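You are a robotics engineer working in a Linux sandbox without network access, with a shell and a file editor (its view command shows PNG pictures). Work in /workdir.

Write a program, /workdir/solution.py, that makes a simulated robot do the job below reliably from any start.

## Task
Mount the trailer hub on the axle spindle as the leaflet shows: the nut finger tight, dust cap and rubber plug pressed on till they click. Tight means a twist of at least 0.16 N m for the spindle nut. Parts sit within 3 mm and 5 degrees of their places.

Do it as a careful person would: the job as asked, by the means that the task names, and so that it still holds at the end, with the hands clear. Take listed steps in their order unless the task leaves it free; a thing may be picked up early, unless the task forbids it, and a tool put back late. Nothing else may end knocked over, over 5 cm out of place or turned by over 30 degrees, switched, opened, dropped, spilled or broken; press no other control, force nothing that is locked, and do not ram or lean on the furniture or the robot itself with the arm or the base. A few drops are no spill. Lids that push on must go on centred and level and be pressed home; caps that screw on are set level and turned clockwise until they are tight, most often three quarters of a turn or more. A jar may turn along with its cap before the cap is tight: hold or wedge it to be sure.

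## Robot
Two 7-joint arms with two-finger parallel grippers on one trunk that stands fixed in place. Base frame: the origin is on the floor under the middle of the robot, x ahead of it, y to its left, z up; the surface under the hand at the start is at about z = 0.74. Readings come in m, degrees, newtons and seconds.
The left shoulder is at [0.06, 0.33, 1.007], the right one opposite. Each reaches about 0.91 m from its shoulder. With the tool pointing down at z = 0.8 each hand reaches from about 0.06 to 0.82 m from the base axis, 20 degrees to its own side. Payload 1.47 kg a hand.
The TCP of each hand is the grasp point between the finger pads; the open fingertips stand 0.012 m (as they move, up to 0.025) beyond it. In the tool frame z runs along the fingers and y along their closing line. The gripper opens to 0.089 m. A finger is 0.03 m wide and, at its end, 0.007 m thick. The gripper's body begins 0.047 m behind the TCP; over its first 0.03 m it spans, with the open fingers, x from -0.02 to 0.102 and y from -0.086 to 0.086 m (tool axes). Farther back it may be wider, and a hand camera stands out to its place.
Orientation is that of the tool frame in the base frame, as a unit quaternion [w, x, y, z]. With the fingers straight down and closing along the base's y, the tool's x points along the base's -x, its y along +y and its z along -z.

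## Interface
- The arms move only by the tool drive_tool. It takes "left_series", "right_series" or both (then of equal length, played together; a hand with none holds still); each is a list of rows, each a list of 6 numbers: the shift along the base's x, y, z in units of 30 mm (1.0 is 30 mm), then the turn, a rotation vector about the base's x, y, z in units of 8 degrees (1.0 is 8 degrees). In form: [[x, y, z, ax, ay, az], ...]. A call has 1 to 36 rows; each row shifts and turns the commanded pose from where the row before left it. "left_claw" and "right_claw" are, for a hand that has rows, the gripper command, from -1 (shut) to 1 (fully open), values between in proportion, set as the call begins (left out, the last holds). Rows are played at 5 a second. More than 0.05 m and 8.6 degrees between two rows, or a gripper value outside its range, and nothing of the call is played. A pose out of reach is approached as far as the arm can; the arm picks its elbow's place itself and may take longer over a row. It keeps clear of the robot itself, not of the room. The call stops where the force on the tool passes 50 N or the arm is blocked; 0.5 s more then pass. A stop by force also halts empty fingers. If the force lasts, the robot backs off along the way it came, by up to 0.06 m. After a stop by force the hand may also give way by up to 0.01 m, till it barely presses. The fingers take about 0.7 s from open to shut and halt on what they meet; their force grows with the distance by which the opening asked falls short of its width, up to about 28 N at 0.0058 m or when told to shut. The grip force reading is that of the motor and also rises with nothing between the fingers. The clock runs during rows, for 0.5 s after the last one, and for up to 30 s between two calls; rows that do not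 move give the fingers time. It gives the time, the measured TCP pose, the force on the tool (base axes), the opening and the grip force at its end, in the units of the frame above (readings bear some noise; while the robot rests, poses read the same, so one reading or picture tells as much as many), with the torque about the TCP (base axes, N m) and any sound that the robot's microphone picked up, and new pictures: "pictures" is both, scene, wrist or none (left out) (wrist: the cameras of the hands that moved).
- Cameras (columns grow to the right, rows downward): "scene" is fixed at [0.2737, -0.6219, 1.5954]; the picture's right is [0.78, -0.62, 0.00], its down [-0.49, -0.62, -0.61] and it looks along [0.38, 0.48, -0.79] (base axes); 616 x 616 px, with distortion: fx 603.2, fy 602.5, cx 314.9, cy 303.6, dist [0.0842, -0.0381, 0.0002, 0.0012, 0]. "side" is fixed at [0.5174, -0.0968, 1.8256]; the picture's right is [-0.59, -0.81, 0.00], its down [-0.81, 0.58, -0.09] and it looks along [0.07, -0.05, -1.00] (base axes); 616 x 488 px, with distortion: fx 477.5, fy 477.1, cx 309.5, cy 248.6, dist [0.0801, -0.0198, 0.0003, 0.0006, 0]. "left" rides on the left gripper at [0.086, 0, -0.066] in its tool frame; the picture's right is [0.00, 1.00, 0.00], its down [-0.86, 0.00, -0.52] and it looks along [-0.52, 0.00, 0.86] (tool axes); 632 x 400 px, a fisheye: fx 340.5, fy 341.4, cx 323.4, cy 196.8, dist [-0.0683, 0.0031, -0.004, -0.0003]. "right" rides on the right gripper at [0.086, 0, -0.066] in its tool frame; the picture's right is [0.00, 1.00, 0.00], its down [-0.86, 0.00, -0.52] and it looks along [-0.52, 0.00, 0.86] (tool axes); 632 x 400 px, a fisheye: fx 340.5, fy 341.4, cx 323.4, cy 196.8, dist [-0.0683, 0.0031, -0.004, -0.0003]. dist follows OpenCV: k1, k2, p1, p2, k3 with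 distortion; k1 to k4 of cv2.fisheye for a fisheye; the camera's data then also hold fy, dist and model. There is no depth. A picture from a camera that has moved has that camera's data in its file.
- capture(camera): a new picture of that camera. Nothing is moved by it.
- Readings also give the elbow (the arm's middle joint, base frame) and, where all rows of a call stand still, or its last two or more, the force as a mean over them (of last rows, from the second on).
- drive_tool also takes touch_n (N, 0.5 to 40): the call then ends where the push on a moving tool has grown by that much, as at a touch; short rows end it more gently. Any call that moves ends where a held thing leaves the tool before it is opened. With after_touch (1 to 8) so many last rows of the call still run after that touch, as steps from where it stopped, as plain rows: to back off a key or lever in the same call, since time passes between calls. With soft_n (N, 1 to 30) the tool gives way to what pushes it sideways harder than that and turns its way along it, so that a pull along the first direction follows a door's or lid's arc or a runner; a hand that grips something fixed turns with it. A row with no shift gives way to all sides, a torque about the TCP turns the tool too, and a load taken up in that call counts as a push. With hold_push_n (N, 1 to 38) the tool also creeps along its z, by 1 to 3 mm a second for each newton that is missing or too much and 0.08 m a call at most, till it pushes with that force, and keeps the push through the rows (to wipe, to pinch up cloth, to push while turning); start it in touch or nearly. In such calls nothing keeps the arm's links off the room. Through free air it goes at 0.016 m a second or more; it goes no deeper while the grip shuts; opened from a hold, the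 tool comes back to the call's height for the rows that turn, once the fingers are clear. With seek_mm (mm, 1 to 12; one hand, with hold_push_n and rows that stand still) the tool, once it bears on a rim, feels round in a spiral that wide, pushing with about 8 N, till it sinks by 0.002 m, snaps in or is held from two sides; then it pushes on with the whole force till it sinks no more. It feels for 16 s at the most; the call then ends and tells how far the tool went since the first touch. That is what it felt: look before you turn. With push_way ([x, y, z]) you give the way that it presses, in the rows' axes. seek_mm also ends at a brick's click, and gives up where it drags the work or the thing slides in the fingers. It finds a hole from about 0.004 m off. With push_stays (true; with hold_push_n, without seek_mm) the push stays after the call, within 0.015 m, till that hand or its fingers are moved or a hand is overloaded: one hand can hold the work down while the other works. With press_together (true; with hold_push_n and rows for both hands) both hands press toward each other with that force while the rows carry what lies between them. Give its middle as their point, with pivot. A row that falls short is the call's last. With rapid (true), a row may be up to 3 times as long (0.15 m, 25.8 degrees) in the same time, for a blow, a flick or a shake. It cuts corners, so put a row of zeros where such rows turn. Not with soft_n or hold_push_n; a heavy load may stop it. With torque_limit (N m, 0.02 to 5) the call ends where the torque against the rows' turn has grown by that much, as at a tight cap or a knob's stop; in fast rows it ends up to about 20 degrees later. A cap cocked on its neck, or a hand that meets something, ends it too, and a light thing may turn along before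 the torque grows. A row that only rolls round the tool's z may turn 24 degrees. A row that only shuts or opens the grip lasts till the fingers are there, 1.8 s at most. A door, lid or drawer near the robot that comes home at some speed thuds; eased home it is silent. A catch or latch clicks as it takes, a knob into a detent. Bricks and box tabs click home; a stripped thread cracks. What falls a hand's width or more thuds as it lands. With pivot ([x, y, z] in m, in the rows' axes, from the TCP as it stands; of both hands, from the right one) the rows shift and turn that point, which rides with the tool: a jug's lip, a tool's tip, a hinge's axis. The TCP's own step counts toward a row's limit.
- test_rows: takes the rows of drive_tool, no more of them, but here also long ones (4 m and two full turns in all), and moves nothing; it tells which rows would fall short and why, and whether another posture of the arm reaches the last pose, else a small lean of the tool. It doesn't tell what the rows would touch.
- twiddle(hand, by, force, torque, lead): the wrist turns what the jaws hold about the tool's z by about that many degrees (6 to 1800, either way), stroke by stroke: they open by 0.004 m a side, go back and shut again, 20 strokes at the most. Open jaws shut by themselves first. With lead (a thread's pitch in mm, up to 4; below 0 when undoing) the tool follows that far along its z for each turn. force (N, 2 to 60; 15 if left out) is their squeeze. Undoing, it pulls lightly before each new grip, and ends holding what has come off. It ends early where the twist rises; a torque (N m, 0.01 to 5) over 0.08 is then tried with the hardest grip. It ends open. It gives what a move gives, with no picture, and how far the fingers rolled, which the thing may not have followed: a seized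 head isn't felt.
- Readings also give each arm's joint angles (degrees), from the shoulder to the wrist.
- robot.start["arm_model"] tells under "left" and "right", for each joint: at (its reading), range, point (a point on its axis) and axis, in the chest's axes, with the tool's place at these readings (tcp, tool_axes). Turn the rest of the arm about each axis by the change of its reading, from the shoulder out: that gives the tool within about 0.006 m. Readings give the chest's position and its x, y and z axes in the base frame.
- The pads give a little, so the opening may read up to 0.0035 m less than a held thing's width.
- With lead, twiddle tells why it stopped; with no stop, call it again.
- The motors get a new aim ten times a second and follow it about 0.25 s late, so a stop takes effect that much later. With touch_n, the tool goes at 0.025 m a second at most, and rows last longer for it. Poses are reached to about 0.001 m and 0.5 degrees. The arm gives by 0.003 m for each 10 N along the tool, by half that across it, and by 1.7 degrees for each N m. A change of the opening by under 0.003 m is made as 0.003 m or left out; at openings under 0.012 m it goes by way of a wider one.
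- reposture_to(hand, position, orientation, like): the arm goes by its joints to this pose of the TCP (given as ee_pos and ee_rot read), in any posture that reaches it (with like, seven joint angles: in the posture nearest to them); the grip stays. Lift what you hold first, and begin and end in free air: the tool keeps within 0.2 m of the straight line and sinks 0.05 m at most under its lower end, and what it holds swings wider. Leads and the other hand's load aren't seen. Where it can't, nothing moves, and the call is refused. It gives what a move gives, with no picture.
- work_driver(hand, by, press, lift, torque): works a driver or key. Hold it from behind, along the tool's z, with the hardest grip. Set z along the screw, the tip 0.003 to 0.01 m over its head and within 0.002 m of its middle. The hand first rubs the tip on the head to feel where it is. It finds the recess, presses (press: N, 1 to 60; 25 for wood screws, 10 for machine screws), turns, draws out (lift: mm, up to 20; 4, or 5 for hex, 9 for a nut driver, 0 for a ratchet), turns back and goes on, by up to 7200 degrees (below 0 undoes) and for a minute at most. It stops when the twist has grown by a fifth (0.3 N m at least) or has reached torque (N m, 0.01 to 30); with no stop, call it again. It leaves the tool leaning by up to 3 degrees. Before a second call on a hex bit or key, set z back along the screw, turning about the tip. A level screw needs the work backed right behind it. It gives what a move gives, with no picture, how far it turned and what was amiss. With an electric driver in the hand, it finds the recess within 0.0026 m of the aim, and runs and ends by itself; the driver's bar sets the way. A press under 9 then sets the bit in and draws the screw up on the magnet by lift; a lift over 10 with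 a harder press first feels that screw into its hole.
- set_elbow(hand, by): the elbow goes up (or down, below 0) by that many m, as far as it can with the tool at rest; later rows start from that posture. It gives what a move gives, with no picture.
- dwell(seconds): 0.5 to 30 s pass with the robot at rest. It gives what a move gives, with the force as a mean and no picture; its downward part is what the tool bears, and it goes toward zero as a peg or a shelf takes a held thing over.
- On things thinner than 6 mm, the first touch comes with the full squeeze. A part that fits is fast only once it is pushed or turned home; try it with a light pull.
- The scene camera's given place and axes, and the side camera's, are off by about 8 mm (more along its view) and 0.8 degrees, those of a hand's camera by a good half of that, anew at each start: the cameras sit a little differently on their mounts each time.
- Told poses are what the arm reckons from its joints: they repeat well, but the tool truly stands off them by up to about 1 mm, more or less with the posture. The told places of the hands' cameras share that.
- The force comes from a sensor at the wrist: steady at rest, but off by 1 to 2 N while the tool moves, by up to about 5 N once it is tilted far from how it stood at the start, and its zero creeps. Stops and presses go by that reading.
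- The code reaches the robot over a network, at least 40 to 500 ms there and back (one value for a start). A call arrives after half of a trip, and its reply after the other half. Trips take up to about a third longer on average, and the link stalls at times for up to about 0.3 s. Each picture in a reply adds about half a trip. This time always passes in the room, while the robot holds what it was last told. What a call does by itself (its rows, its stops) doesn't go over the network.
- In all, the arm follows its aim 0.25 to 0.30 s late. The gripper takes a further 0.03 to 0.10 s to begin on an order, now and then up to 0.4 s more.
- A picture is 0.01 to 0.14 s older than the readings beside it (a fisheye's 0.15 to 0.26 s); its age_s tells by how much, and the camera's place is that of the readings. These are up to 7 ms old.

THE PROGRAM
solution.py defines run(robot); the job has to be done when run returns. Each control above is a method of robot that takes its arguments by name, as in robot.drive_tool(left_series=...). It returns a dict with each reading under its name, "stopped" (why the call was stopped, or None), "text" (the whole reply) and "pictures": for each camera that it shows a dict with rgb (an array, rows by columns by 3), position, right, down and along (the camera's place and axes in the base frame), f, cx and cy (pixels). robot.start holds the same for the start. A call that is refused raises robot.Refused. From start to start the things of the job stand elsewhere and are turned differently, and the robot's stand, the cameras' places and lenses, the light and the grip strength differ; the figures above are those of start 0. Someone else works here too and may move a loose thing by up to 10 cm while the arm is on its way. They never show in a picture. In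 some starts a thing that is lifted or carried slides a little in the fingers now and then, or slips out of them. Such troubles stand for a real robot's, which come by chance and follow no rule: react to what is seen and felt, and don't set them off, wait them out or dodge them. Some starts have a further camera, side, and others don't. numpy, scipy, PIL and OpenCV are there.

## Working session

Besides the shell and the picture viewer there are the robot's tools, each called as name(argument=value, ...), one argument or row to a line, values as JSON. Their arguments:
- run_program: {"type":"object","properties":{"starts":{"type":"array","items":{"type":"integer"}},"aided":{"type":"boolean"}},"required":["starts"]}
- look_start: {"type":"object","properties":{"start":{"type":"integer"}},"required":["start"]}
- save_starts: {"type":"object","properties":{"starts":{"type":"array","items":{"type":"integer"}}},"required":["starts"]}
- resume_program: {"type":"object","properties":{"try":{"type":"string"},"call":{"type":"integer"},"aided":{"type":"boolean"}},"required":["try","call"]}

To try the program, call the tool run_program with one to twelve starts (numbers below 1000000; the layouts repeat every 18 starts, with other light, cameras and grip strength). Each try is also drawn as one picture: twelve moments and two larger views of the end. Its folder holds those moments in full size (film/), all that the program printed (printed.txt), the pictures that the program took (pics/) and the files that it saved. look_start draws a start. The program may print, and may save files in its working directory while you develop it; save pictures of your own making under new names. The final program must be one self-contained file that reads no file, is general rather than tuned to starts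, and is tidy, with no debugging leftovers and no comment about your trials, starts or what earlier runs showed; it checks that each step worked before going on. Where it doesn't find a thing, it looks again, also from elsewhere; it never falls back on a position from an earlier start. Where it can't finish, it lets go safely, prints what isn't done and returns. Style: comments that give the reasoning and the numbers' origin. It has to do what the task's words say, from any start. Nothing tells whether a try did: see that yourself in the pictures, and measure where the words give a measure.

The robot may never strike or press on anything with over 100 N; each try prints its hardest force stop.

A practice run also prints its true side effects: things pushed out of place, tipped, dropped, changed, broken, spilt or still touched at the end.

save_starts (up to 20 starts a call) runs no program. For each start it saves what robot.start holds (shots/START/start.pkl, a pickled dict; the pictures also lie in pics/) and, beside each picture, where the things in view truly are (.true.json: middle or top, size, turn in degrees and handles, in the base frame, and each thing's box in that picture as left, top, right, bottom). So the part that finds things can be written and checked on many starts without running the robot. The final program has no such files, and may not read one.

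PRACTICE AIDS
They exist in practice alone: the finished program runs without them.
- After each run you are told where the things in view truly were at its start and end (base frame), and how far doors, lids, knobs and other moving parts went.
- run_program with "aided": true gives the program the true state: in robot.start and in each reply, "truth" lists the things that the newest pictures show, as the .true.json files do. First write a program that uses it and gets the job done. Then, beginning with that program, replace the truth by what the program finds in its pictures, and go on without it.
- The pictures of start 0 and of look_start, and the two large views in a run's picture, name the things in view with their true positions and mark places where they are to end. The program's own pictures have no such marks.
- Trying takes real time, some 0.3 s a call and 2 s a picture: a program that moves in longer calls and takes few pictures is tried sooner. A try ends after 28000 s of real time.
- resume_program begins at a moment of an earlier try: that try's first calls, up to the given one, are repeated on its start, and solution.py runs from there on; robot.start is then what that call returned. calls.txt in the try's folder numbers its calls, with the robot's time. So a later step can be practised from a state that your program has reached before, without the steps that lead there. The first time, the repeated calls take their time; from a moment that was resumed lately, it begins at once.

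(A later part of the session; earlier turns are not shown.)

View /workdir/runs/015_start120/film.png

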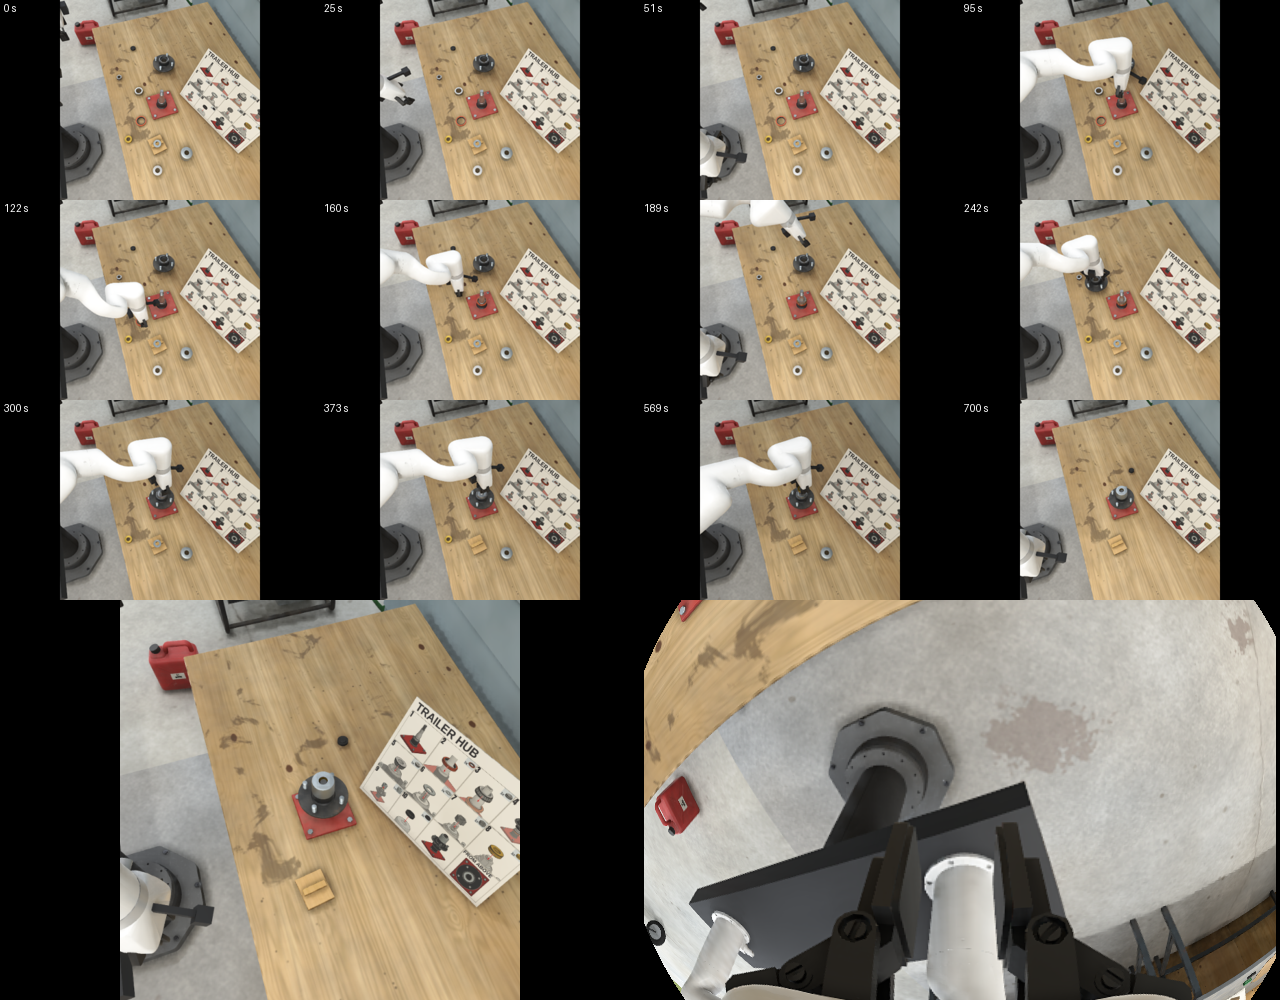

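```bash
cd /workdir; wc -l src/*; cat src/a_head.py src/b_vision.py
```

```text
  105 src/a_head.py
  235 src/b_vision.py
  116 src/c_arm.py
  122 src/d_bench.py
  390 src/e_job.py
   28 src/z_dev.py
  996 total
"""Mounts a trailer hub on its spindle, part by part as the leaflet shows.

Lengths are in mm and angles in degrees, in the base frame unless said otherwise.
A pose of the tool is (x, y, z, yaw, pitch): yaw is the way the hand's camera faces and
pitch leans the fingers that way; at pitch 0 they point straight down.
"""
from dataclasses import dataclass

import cv2
import numpy as np
from scipy.optimize import least_squares
from scipy.spatial.transform import Rotation

# Tints are log(red/green) and log(green/blue) less those of the table's wood in the
# same picture, which takes out the light's colour and the camera's cast.
GREY, ORANGE, YELLOW, RED = (-0.16, -0.28), (0.35, 0.0), (0.01, 0.43), (0.44, -0.21)


@dataclass(frozen=True)
class Part:
    """A round part. The sizes are measured on the parts; heights count from its underside."""
    name: str
    height: float
    radius: float
    seat: float     # height of its underside above the table once it is mounted
    width: float    # the gripper's reading when it holds the part
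    squeeze: float  # the opening asked for: 6 mm short gives the full force, rubber gets less
    bite: float     # height of the fingertips on the part
    face: float     # height of the flat ring by which it is seen from above
    edges: tuple    # radii of that ring's edges
    band: float     # radius at which the ring is plain and has its tint
    tint: tuple = GREY


SEAL = Part("grease seal", 8, 28, 45, 56, 45, 1, 7.5, (22.0, 28.2), 25.3, ORANGE)
LARGE = Part("large bearing", 16, 27, 54, 52.6, 45, 1, 16, (15.4, 22.6), 19)
HUB = Part("hub", 77, 64, 45.5, 54, 45, 50, 40, (64,), 57)
SMALL = Part("small bearing", 15, 22.5, 107.5, 43.2, 36, 7, 15, (10.5, 21.7), 16)
WASHER = Part("washer", 3, 19, 122.5, 38.2, 31, -2, 3, (9.0, 19.0), 14)
NUT = Part("nut", 15, 15.6, 125.5, 27, 20, 4, 15, (8.5, 14.3), 11.5)
RETAINER = Part("nut retainer", 11, 18.5, 131.5, 36.7, 31, 2, 11, (9.1, 18.6), 14, YELLOW)
CAP = Part("dust cap", 41, 28.5, 116.5, 56.5, 53, 18, 41, (10.4, 26.7), 18)
PLUG = Part("rubber plug", 13, 16, 154.5, 31.3, 28, 4, 10, (16,), 8)
PARTS = (SEAL, LARGE, HUB, SMALL, WASHER, NUT, RETAINER, CAP, PLUG)  # the leaflet's order

SPINDLE_TOP, SPINDLE_TIP_RADIUS = 149.3, 8
PLATE_TOP, PLATE_HALF = 8, 70
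REST_TOP, REST_BASE = 21, 12    # the washer lies on the ridge of a wooden rest
STUD_TOP, STUD_CIRCLE = 65, 49  # the hub's four wheel studs
LEAFLET_HALF, LEAFLET_TOP, LEAFLET_LEAN = 205, 280, np.radians(29)

# Where parts are sought: all of the table top that the two hands reach (middle, half sides).
AREA = (np.array([570.0, 0.0]), (380, 780))


class Trouble(Exception):
    """A step did not work."""


def heading(angle):
    """The unit vectors, in the table's plane, at these angles."""
    return np.stack([np.cos(np.radians(angle)), np.sin(np.radians(angle))], -1)


def at_height(xy, z):
    xy = np.asarray(xy, float)[..., :2]
    return np.concatenate([xy, np.broadcast_to(z, xy.shape[:-1])[..., None]], -1)


def apart(a, b):
    """Distance in the table's plane."""
    return np.linalg.norm(np.asarray(a)[..., :2] - np.asarray(b)[..., :2], axis=-1)


# ---------------------------------------------------------------- the hand's shape

def tool_axes(yaw, pitch):
    return Rotation.from_euler("ZY", [yaw, 180 - pitch], degrees=True)


def fingertip(opening):
    """How far the tips stand beyond the TCP: 12 mm when open, more as their 55 mm links swing in."""
    return np.sqrt(55 ** 2 - (opening / 2 - 9) ** 2) - 30


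def hand_blocks(opening):
    """Blocks of points (tool frame) that fill the hand; the first four are the fingers."""
    y, z = opening / 2, fingertip(opening)
    boxes = [((-15, 15), (y, y + 7), (z - 11, z)),           # fingertip
             ((-15, 15), (y, y + 14), (z - 50, z - 11)),     # finger
             ((-9, 9), (y, y + 28), (-45, z - 42)),          # link
             ((-9, 9), (20, y + 45), (-70, -42)),            # knuckle
             ((-28, 28), (0, 52), (-77, -47)),               # palm
             ((-38, 38), (0, 52), (-120, -77)),              # body
             ((-60, -38), (0, 18), (-120, -82)),             # box at the back
             ((38, 110), (0, 14), (-100, -63)),              # camera on its bracket
             ((-48, 48), (0, 48), (-170, -120))]             # wrist
    blocks = []
    for box in boxes:
        sides = [np.linspace(low, high, int((high - low) / 11) + 2) for low, high in box]
        points = np.stack(np.meshgrid(*sides), -1).reshape(-1, 3)
        blocks += [points, points * (1, -1, 1)]
    return blocks


# ---------------------------------------------------------------- seeing

class View:
    """One picture of a hand's fisheye camera."""

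    def __init__(self, picture, mount):
        self.rgb = np.ascontiguousarray(picture["rgb"])
        self.focal = np.array([picture["f"], picture["fy"]])
        self.middle = np.array([picture["cx"], picture["cy"]])
        self.dist = np.array(picture["dist"], float)
        self.told_place = 1000 * np.array(picture["position"])
        self.told_axes = Rotation.from_matrix([picture[k] for k in ("right", "down", "along")]).as_matrix()
        self.correct(mount)
        # Wood is the one large warm surface, and the yardstick for all colours.
        tone = np.log(self.rgb.astype(np.float32) + 8)
        warm = tints(tone)
        wood = (abs(warm[..., 0] - 0.2) < 0.18) & (abs(warm[..., 1] - 0.47) < 0.33) & (self.rgb[..., 1] > 50)
        self.tone = tone - np.median(tone[wood if wood.sum() > 2000 else tone[..., 0] > 0], 0)
        rows, columns = np.indices(wood.shape)  # the lens shows a disc of about 1 rad
        self.valid = (np.hypot(columns - self.middle[0], rows - self.middle[1]) < self.focal[0]).astype(np.float32)
        self.valid[:3] = self.valid[-3:] = self.valid[:, :3] = self.valid[:, -3:] = 0

    def correct(self, mount):
        """Apply how far the camera sits off its told place (shift and turn, in its own axes)."""
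        self.place = self.told_place + mount[:3] @ self.told_axes
        self.axes = Rotation.from_rotvec(-mount[3:6], degrees=True).as_matrix() @ self.told_axes

    def hide(self, points):
        """Leave out the part of the picture that a body with these points covers."""
        outline = cv2.convexHull(self.project(points).astype(np.int32))
        cv2.fillPoly(self.valid, [outline], 0)
        cv2.polylines(self.valid, [outline], True, 0, 7)

    def project(self, points):
        q = (points - self.place) @ self.axes.T
        r = np.hypot(q[..., 0], q[..., 1]) + 1e-9
        t = np.minimum(np.arctan2(r, q[..., 2]), 1.4)  # the lens model folds back beyond 80 degrees
        bent = t * np.polyval(np.r_[self.dist[::-1], 1], t * t)
        return self.middle + self.focal * q[..., :2] * (bent / r)[..., None]

    def bearings(self, pixels):
        flat = ((pixels - self.middle) / self.focal).reshape(-1, 1, 2)
        return at_height(cv2.fisheye.undistortPoints(flat, np.eye(3), self.dist)[:, 0], 1.0)

    def on_plane(self, bearings, z):
        rays = bearings @ self.axes
        return self.place + rays * ((z - self.place[2]) / rays[:, 2:])

    def sample(self, image, points):
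        return cv2.remap(image, self.project(points).astype(np.float32), None, cv2.INTER_CUBIC)


def tints(tone):
    return tone[..., :2] - tone[..., 1:]


def is_wood(tone):
    return (np.linalg.norm(tints(tone), axis=-1) < 0.17) & (tone.mean(-1) > -0.7)


def cells(centre, counts, size):
    """The x, y of the cells of a map around a centre."""
    sides = [size * (np.arange(n) - (n - 1) / 2) for n in np.broadcast_to(counts, 2)]
    return np.asarray(centre)[:2] + np.stack(np.meshgrid(*sides), -1)


def calibrate(views, table):
    """How the camera truly sits on the hand, and the table's height, from the wood's grain.

    A speck of grain must fall on the same spot of the table in all views. These differ
    in place, yaw and pitch, which fixes all six figures of the mount.
    """
    sift, specks = cv2.SIFT_create(1500, contrastThreshold=0.008), []
    for view in views:
        xy = cells(view.on_plane(np.array([[0, -0.1, 1]]), table)[0], 750, 0.8)
        plane = at_height(xy, table)
        wood = is_wood(view.sample(view.tone, plane)) & (view.sample(view.valid, plane) > 0.5)
        grey = cv2.cvtColor(view.sample(view.rgb, plane), cv2.COLOR_RGB2GRAY)
        found, looks = sift.detectAndCompute(grey, cv2.erode(wood.astype(np.uint8), np.ones((13, 13))))
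        if len(found) > 10:
            specks.append((view, at_height(xy[0, 0] + 0.8 * cv2.KeyPoint_convert(found), table), looks))
    pairs = []
    for i, (one, here, looks) in enumerate(specks):
        for other, there, others in specks[:i]:
            a, b = np.array([(m.queryIdx, m.trainIdx) for m, n in cv2.BFMatcher().knnMatch(looks, others, k=2)
                             if m.distance < 0.75 * n.distance], int).reshape(-1, 2).T
            near = apart(here[a], there[b]) < 40
            if near.sum() > 5:
                pairs.append((one, other, one.bearings(one.project(here[a[near]])), other.project(there[b[near]])))
    if len(pairs) < 2 * len(views):
        raise Trouble("too little of the table's grain is seen to calibrate a hand's camera")

    def misfit(guess):
        for view in views:
            view.correct(guess)
        return np.concatenate([(other.project(one.on_plane(rays, guess[6])) - pixels).ravel()
                               for one, other, rays, pixels in pairs])

    guess = np.r_[np.zeros(6), table]
    for loss, pixels in (("soft_l1", 2.0), ("cauchy", 0.6)):
        guess = least_squares(misfit, guess, loss=loss, f_scale=pixels, x_scale="jac", max_nfev=40).x
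    if np.median(abs(misfit(guess))) > 1.5:
        raise Trouble("the views of a hand's camera do not agree")
    return guess[:6], guess[6]


class Plan:
    """Views blended into a map of one level plane. Only what lies at its height comes out sharp."""

    def __init__(self, views, centre, half, z, size=1.0):
        counts = np.ceil(np.broadcast_to(half, 2) / size / 4).astype(int)
        self.size, self.xy = size, cells(centre, 8 * counts, size)
        coarse = at_height(cells(centre, counts, 8 * size), z)
        tone, edge, total = 0, 0, 1e-12
        for view in views:
            # Near and steep views count most. Projection is smooth: every 8th cell is enough.
            distance = np.linalg.norm(coarse - view.place, axis=-1)
            merit = (view.place[2] - z) ** 4 / distance ** 6
            pixels, merit = (cv2.resize(a.astype(np.float32), None, fx=8, fy=8) for a in (view.project(coarse), merit))
            weight = merit * cv2.remap(view.valid, pixels, None, cv2.INTER_NEAREST)
            seen = cv2.remap(view.tone, pixels, None, cv2.INTER_LINEAR)
            dx, dy = (cv2.Sobel(seen, -1, *way, scale=0.125 / size) for way in ((1, 0), (0, 1)))
            xx, yy, xy = (cv2.transform(a, np.ones((1, 3))) for a in (dx * dx, dy * dy, dx * dy))
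            # Edges as doubled angles, so that dark-on-light equals light-on-dark; their
            # strength levels off at 8 % a mm, about twice that of the wood's grain.
            edge = edge + (xx - yy + 2j * xy) * (weight / (xx + yy + 0.08 ** 2))
            tone, total = tone + seen * weight[..., None], total + weight
        self.tone, self.edge, self.seen = tone / total[..., None], edge / total, total > 1e-9

    def ring(self, radius):
        offsets = cells((0, 0), 2 * int(radius / self.size) + 7, self.size)
        weights = np.exp(-0.5 * ((apart(offsets, (0, 0)) - radius) / (0.6 * self.size)) ** 2)
        return weights / weights.sum(), np.arctan2(offsets[..., 1], offsets[..., 0])

    def ring_mean(self, values, radius):
        return cv2.filter2D(values, -1, self.ring(radius)[0])

    def ring_edge(self, radius):
        """For each cell, how much of a circle round it is an edge (0 to 1)."""
        weights, angle = self.ring(radius)
        return (cv2.filter2D(self.edge.real.copy(), -1, weights * np.cos(2 * angle))
                + cv2.filter2D(self.edge.imag.copy(), -1, weights * np.sin(2 * angle)))

    def likeness(self, part):
        """For each cell, how well the part's top ring fits there: about 0.7 for the part itself."""
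        edges = [self.ring_edge(radius) for radius in part.edges]
        tone = self.ring_mean(self.tone, part.band)
        mottle = np.sqrt(np.maximum(self.ring_mean(self.tone ** 2, part.band) - tone ** 2, 0).mean(-1))
        score = (np.min(edges, 0) + np.mean(edges, 0)) / 2 - 0.4 * mottle
        score -= 2 * np.maximum(np.linalg.norm(tints(tone) - part.tint, axis=-1) - 0.06, 0)
        if part.edges[-1] - part.band > 4:  # a narrower ring is all edge in a blurred picture
            score -= np.maximum(self.ring_edge(part.band), 0)
        if part is PLUG:  # it has one edge only, but it is black
            score -= np.maximum(tone.mean(-1) + 0.55, 0)
        return np.where(self.ring_mean(self.seen.astype(np.float32), part.edges[-1]) > 0.7, score, -1)

    def best(self, score):
        cell = np.unravel_index(np.argmax(score), score.shape)
        return float(score[cell]), self.xy[cell]

    def at(self, values, xy):
        column, row = np.moveaxis(np.rint((xy - self.xy[0, 0]) / self.size).astype(int), -1, 0)
        return values[row.clip(0, len(values) - 1), column.clip(0, values.shape[1] - 1)]

    def sides(self, centre, yaws, distance, along):
        """For each yaw, how much of a straight side is an edge; it faces that way, so far from the centre."""
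        xy = centre[:2] + distance * heading(yaws)[..., None, :] + along[:, None] * heading(yaws + 90)[..., None, :]
        return (self.at(self.edge, xy).mean(-1) * np.exp(-2j * np.radians(yaws))).real


def polygon_yaw(views, centre, z, corners, across):
    """The way one side of a regular polygon faces."""
    yaws = np.arange(0, 360 / corners)
    half_side = across / 2 * np.tan(np.pi / corners)
    fit = Plan(views, centre, across, z, across / 80).sides(
        centre, yaws[:, None] + np.arange(0, 360, 360 / corners), across / 2, np.linspace(-0.9, 0.9, 25) * half_side)
    return np.degrees(np.angle(np.sum(fit.mean(1) * np.exp(1j * np.radians(yaws * corners))))) / corners


def yaw_of(part, views, place):
    """The way a flat of the nut faces, a stud of the hub stands, or the rest's ridge runs."""
    if part is NUT:
        return polygon_yaw(views, place, place[2] + part.height, 6, part.width)
    if part is HUB:  # bright studs on a dark flange
        plan, yaws = Plan(views, place, 64, place[2] + STUD_TOP - 3), np.arange(0, 360, 2)
        bright = plan.at(plan.tone.mean(-1), place[:2] + STUD_CIRCLE * heading(yaws))
        return np.degrees(np.angle(np.sum(bright * np.exp(4j * np.radians(yaws))))) / 4
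    if part is WASHER:  # the rest's base is 80 mm across the ridge and 70 mm along it
        plan, yaws = Plan(views, place, 64, place[2] - REST_TOP + REST_BASE), np.arange(0, 180, 2)
        along = np.linspace(-32, 32, 33)
        return float(np.argmax(sum(plan.sides(place, yaws + turn, distance, along)
                                   for turn, distance in ((0, 35), (90, 40), (180, 35), (270, 40)))) * 2)
    return 0.0


def trace(views, place, circles, slack, reach=6):
    """Refine a place to a fraction of a pixel from the edges of circles (radius, height) round it.

    It may be off by `reach` sideways and by `slack` in height. Returns the place and the
    share of edge points that fit.
    """
    plans = [Plan(views, place, max(circles)[0] + reach + 3, place[2] + height, 0.5) for _, height in circles]
    score = sum(plan.ring_edge(radius) for plan, (radius, _) in zip(plans, circles))
    guess = np.r_[plans[0].best(score - 9.0 * (apart(plans[0].xy, place) > reach))[1], place[2], np.zeros(len(circles))]
    spokes, offsets = heading(np.arange(0, 360, 6)), np.arange(-2.4, 2.5, 0.1)
    for _ in range(2):
        marks = []
        for view in views:
            for k, (radius, height) in enumerate(circles):
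                points = at_height(guess[:2] + (radius + offsets)[:, None, None] * spokes, guess[2] + height)
                strip = cv2.GaussianBlur(view.sample(view.rgb.astype(np.float32), points), (1, 0), 0.1, sigmaY=2.5)
                slope = np.linalg.norm(np.gradient(strip, 0.1, axis=0), axis=-1)
                step = np.argmax(slope * np.cos(offsets / 2.2)[:, None], 0), np.arange(len(spokes))
                sure = (slope[step] > 6) & (abs(offsets[step[0]]) < 2) & (view.sample(view.valid, points)[step] > 0.5)
                if sure.any():
                    marks.append((view, view.bearings(view.project(points[step][sure])), k))

        def misfit(x):
            gaps = [apart(view.on_plane(rays, x[2] + circles[k][1]), x) - circles[k][0] - x[3 + k]
                    for view, rays, k in marks]
            # Blur shifts an edge evenly all round, so each radius may give a little too.
            return np.concatenate([[0.3 * (x[2] - place[2]) / slack], 0.3 * x[3:], *gaps])

        fit = least_squares(misfit, guess, loss=lambda z: robust(z, 1 + len(circles)), f_scale=0.25)
        guess = fit.x
    return guess[:3], np.sum(abs(fit.fun[1 + len(circles):]) < 0.5) / (len(views) * len(circles) * len(spokes))


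def robust(squares, plain):
    """Cauchy's loss with its derivatives, but plain squares for the first few residuals."""
    loss = np.array([np.log1p(squares), 1 / (1 + squares), -1 / (1 + squares) ** 2])
    loss[:, :plain] = squares[:plain], np.ones(plain), np.zeros(plain)
    return loss
```

```bash
cd /workdir; cat src/c_arm.py src/d_bench.py
```

```text
# ---------------------------------------------------------------- moving

class Arm:
    """One arm with its gripper and camera. Every move starts from the measured pose."""

    FULL_OPENING = 88.9
    WRIST_REACH = 644  # shoulder to wrist is 649 mm with the elbow straight
    TURNS = (40, 320)  # yaw from the arm's own bearing that the last joint's 175 degrees allow

    def __init__(self, robot, name):
        self.robot, self.name, self.side = robot, name, 1 if name == "left" else -1
        start = robot.start
        first_joint = start["arm_model"][name]["point"][0] @ np.array(start["chest axes"])
        self.shoulder = 1000 * (start["chest position"] + first_joint)
        self.mount = np.zeros(6)
        self.spindle = None  # the spindle's foot in this arm's own reckoning
        turn = 180 + start[name + "_joint angles"][6]
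        self.read(start, self.yaw_for(1000 * np.array(start[name + "_ee_pos"]), turn))
        self.asked = self.opening

    def read(self, reply, about_yaw):
        self.reply = reply
        self.axes = Rotation.from_quat(np.roll(reply[self.name + "_ee_rot"], -1))
        _, across, along = self.axes.as_matrix().T
        yaw = about_yaw + (np.degrees(np.arctan2(-across[0], across[1])) - about_yaw + 180) % 360 - 180
        pitch = np.degrees(np.arcsin(along[:2] @ heading(yaw)))
        self.pose = np.r_[1000 * np.array(reply[self.name + "_ee_pos"]), yaw, pitch]
        self.opening = 1000 * reply[self.name + "_grip_width"]
        self.force = np.array(reply[self.name + "_contact_force"])

    def yaw_for(self, place, turn):
        """The yaw that is `turn` from the arm's bearing to a place; at 180 the last joint is centred."""
        x, y = place[:2] - self.shoulder[:2]
        return np.degrees(np.arctan2(y, x)) + self.side * turn

    def turn_for(self, place, yaw):
        return (self.side * (yaw - self.yaw_for(place, 0))) % 360

    def spare_reach(self, pose):
        """The wrist lies 247 mm behind the TCP and 76 mm to the shoulder's side of the tool."""
        along = tool_axes(*pose[3:]).apply((0, 0, 1))
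        back = self.shoulder - (pose[:3] - 247 * along)
        sideways = back - (back @ along) * along
        return self.WRIST_REACH - np.linalg.norm(back - 76 * sideways / np.linalg.norm(sideways))

    def within_reach(self, pose):
        """The pose, drawn toward the shoulder as far as need be."""
        pose = np.array(pose, float)
        while self.spare_reach(pose) < 0:
            pose[:2] -= 3 * heading(self.yaw_for(pose, 0))
        return pose

    def play(self, rows, about_yaw=None, opening=None, **options):
        """Play rows of (shift, rotation vector); returns why the call was stopped, if it was."""
        options[self.name + "_series"] = (np.array(rows, float) / (30, 30, 30, 8, 8, 8)).tolist()
        if opening is not None:
            self.asked = min(opening, self.FULL_OPENING)
            options[self.name + "_claw"] = 2 * self.asked / self.FULL_OPENING - 1
        self.read(self.robot.drive_tool(**options), self.pose[3] if about_yaw is None else about_yaw)
        return self.reply["stopped"]

    def move(self, goal, opening=None, stride=40):
        """Go in a straight line through free air."""
        goal = np.array(goal, float)
        for _ in range(5):
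            gap = goal - self.pose
            count = int(max(np.linalg.norm(gap[:3]) / stride, np.hypot(*gap[3:]) / 7.5)) + 1
            path = np.linspace(self.pose, goal, count + 1)[:35]  # a call has 36 rows at the most
            axes = [self.axes] + [tool_axes(*pose[3:]) for pose in path[1:]]
            turns = [(b * a.inv()).as_rotvec(degrees=True) for a, b in zip(axes, axes[1:])]
            stop = self.play(np.r_[np.c_[np.diff(path[:, :3], axis=0), turns], np.zeros((2, 6))], path[-1, 3], opening)
            if stop:
                raise Trouble(f"the {self.name} arm was stopped: {stop}")
            if np.abs(goal - self.pose).max() < 2:
                return
        raise Trouble(f"the {self.name} arm does not get to where it should")

    def settle(self, goal):
        """Come down onto a pose within some tenths of a mm.

        The joints' friction shifts the tool by up to 1 mm with the way it last went. So the
        aim is put right while going down, as the tool will from there on.
        """
        if apart(goal, self.pose) > 4 or abs(goal - self.pose)[3:].max() > 2:
            self.move(np.r_[goal[:2], max(goal[2] + 10, self.pose[2]), goal[3:]])
        for left in (6, 3, 0):
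            depth = self.pose[2] - goal[2] - left
            count = int(depth / 20) + 2
            stop = self.play([np.r_[(goal - self.pose)[:2], -max(depth, 1), 0, 0, 0] / count] * count)
            if stop:
                raise Trouble(f"the {self.name} arm was stopped: {stop}")

    def rise(self, z):
        """Go straight up to at least this height."""
        if self.pose[2] < z - 2:
            self.move(self.within_reach(np.r_[self.pose[:2], z, self.pose[3:]]), stride=25)

    def lower(self, z, touch=5, stride=3):
        """Go straight down to a height or to a touch; says whether something was touched."""
        depth = max(self.pose[2] - z, 0)
        count = min(int(depth / stride) + 1, 36)
        stop = self.play([[0, 0, -depth / count, 0, 0, 0]] * count, touch_n=touch)
        if stop and "as much as was asked" not in stop:
            raise Trouble(f"the {self.name} arm was stopped: {stop}")
        return bool(stop)

    def grip(self, opening):
        self.play(np.zeros((2, 6)), opening=opening)

    def look(self):
        view = View(self.robot.capture(camera=self.name)["pictures"][self.name], self.mount)
        for block in hand_blocks(self.opening)[:6]:
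            view.hide(self.pose[:3] + self.axes.apply(block))
        return view


# ---------------------------------------------------------------- what stands where

@dataclass
class Lying:
    """Where a loose part lies: the middle of its underside, and its yaw (see yaw_of)."""
    place: np.ndarray
    yaw: float


class Bench:
    """The table, the spindle and the leaflet, and the parts that still lie loose."""

    SURE = 0.42  # a part scores 0.5 to 0.85 as itself; anything else stays under 0.33

    def __init__(self, views, table):
        self.table, self.loose, self.mounted, self.rest = table, {}, [], None
        self.find_spindle(views)
        self.find_leaflet(views)
        plan = Plan(views, *AREA, table, 4.0)
        self.top = cv2.convexHull(plan.xy[cv2.erode((is_wood(plan.tone) & plan.seen).astype(np.uint8),
                                                    np.ones((9, 9))) > 0].astype(np.float32))
        self.update(views, *AREA)

    def find_spindle(self, views):
        plan = Plan(views, *AREA, self.table + PLATE_TOP, 2.0)
        off_red = np.linalg.norm(tints(plan.tone) - RED, axis=-1)
        score, plate = plan.best(-(plan.ring_mean(off_red, 45) + plan.ring_mean(off_red, 62)) / 2)
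        if score < -0.25:
            raise Trouble("the spindle's red plate is not to be seen")
        plan = Plan(views, plate, 60, self.table + PLATE_TOP)  # the spindle's foot is the plate's dark middle
        dark = np.linalg.norm(tints(plan.tone) - RED, axis=-1) > 0.25
        plate = plan.best(plan.ring_mean(dark.astype(np.float32), 20) - 1.0 * (apart(plan.xy, plate) > 15))[1]
        plan = Plan(views, plate, 24, self.table + SPINDLE_TOP, 0.5)
        near = apart(plan.xy, plate) < 10
        self.spindle = at_height(plan.best(plan.ring_edge(SPINDLE_TIP_RADIUS) - 1.0 * ~near)[1], self.table)
        self.plate_yaw = polygon_yaw(views, self.spindle, self.table + PLATE_TOP, 4, 2 * PLATE_HALF)

    def find_leaflet(self, views):
        """The leaflet's lower edge: a line of its width with paper behind, and wood before and beside."""
        plan = Plan(views, *AREA, self.table, 4.0)
        paper = (~is_wood(plan.tone) & plan.seen).astype(np.float32)
        fits = []
        for yaw in range(-45, 46, 2):
            xy = cells((0, 0), 125, 4.0)
            behind, aside = xy @ heading(yaw), abs(xy @ heading(yaw + 90))
            inside = (abs(behind - 12) < 12) & (aside < LEAFLET_HALF)
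            around = (abs(behind) < 24) & (aside < LEAFLET_HALF + 40) & ~inside
            score = cv2.filter2D(paper, -1, inside / inside.sum() - around / around.sum(), borderType=cv2.BORDER_CONSTANT)
            fits.append((*plan.best(score - 1.0 * (plan.xy[..., 0] < self.spindle[0])), yaw))
        self.leaflet = max(fits, key=lambda fit: fit[0])[1:]

    def update(self, views, centre, half):
        """Look for all loose parts around a centre; returns those that were seen."""
        for view in views:
            for x, y, radius, top in self.stack():
                rim = np.array([x, y]) + radius * heading(np.arange(0, 360, 20))
                view.hide(np.r_[at_height(rim, top), at_height(rim, max(top - 60, self.table))])
        finds = []
        for part in PARTS[len(self.mounted):]:
            for z in (self.table + REST_TOP, self.table) if part is WASHER else (self.table,):
                plan = Plan(views, centre, half, z + part.face)
                finds.append((part, z, plan.likeness(part)))
        # One ring can pass for another, so the best fit claims its ground first; the hub, whose bore
        # looks like several parts, comes before all.
        seen, taken = [], self.leaflet_height(plan.xy) > self.table
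        while finds:
            peaks = [plan.best(np.where(taken, -1, score)) for _, _, score in finds]
            k = np.argmax([peak[0] + (find[0] is HUB) for peak, find in zip(peaks, finds)])
            part, z, _ = finds[k]
            finds = [find for find in finds if find[0] is not part]
            if peaks[k][0] > self.SURE:
                place = at_height(peaks[k][1], z)
                if part in self.loose and apart(place, self.loose[part].place) > 8: note("MOVED", part.name, self.loose[part].place, place, peaks[k][0])
                self.loose[part] = Lying(place, yaw_of(part, views, place))
                seen.append(part)
                taken |= apart(plan.xy, place) < part.radius + 10
                if z > self.table:
                    self.rest = self.loose[part]
        return seen

    def leaflet_height(self, xy, margin=0):
        edge, yaw = self.leaflet
        behind, aside = (xy - edge) @ heading(yaw) + margin, abs((xy - edge) @ heading(yaw + 90))
        return self.table + np.clip(behind / np.tan(LEAFLET_LEAN), 0, LEAFLET_TOP) * (aside < LEAFLET_HALF + 20)

    def stack(self, mounted=None):
        """The spindle with what is on it, as upright cylinders (x, y, radius, top)."""
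        mounted = self.mounted if mounted is None else mounted
        sizes = [(23, 45), (16, 95), (11, SPINDLE_TOP)]
        for part in mounted:
            sizes += [(64, 45 + part.seat), (57, STUD_TOP + part.seat), (29, part.height + part.seat)] if part is HUB \
                else [(part.radius, part.seat + part.height)]
        return [(*self.spindle[:2], radius, self.table + top) for radius, top in sizes]

    def obstacles(self, but=None, mounted=None):
        """All that stands on the table, as upright cylinders; of the part `but`, only what fingers must avoid."""
        corners = self.spindle[:2] + 74 * heading(self.plate_yaw + np.arange(45, 360, 90))
        things = self.stack(mounted) + [(*self.spindle[:2], PLATE_HALF + 3, self.table + PLATE_TOP)]
        things += [(*xy, 24, self.table + 14) for xy in corners]
        for part, lying in self.loose.items():
            x, y, z = lying.place
            if part is HUB:
                studs = lying.place[:2] + STUD_CIRCLE * heading(lying.yaw + np.arange(0, 360, 90))
                things += [(*xy, 8, z + STUD_TOP) for xy in studs]
            if part is not but:
                things += [(x, y, 64, z + 45), (x, y, 29, z + part.height)] if part is HUB \
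                    else [(x, y, part.radius, z + part.height)]
        if self.rest and not (but is WASHER and self.rest is self.loose.get(WASHER)):
            things += [(*self.rest.place[:2], 52, self.table + REST_BASE), (*self.rest.place[:2], 32, self.table + REST_TOP)]
        return np.array(things)

    def clearance(self, points, things):
        """The least gap between points and what stands on the table; the way up from them is as free."""
        gaps = np.maximum(apart(points[:, None], things) - things[:, 2], points[:, 2:] - things[:, 3]).min(initial=99)
        over_leaflet = points[:, 2] - self.leaflet_height(points[:, :2], margin=8)
        return min(gaps, np.sin(LEAFLET_LEAN) * np.min(np.where(over_leaflet < points[:, 2] - self.table, over_leaflet, 999)))

    def carry_height(self):
        """The height at which the underside of whatever moves over the table clears all on it."""
        return max(top for *_, top in self.stack()) + 15
```

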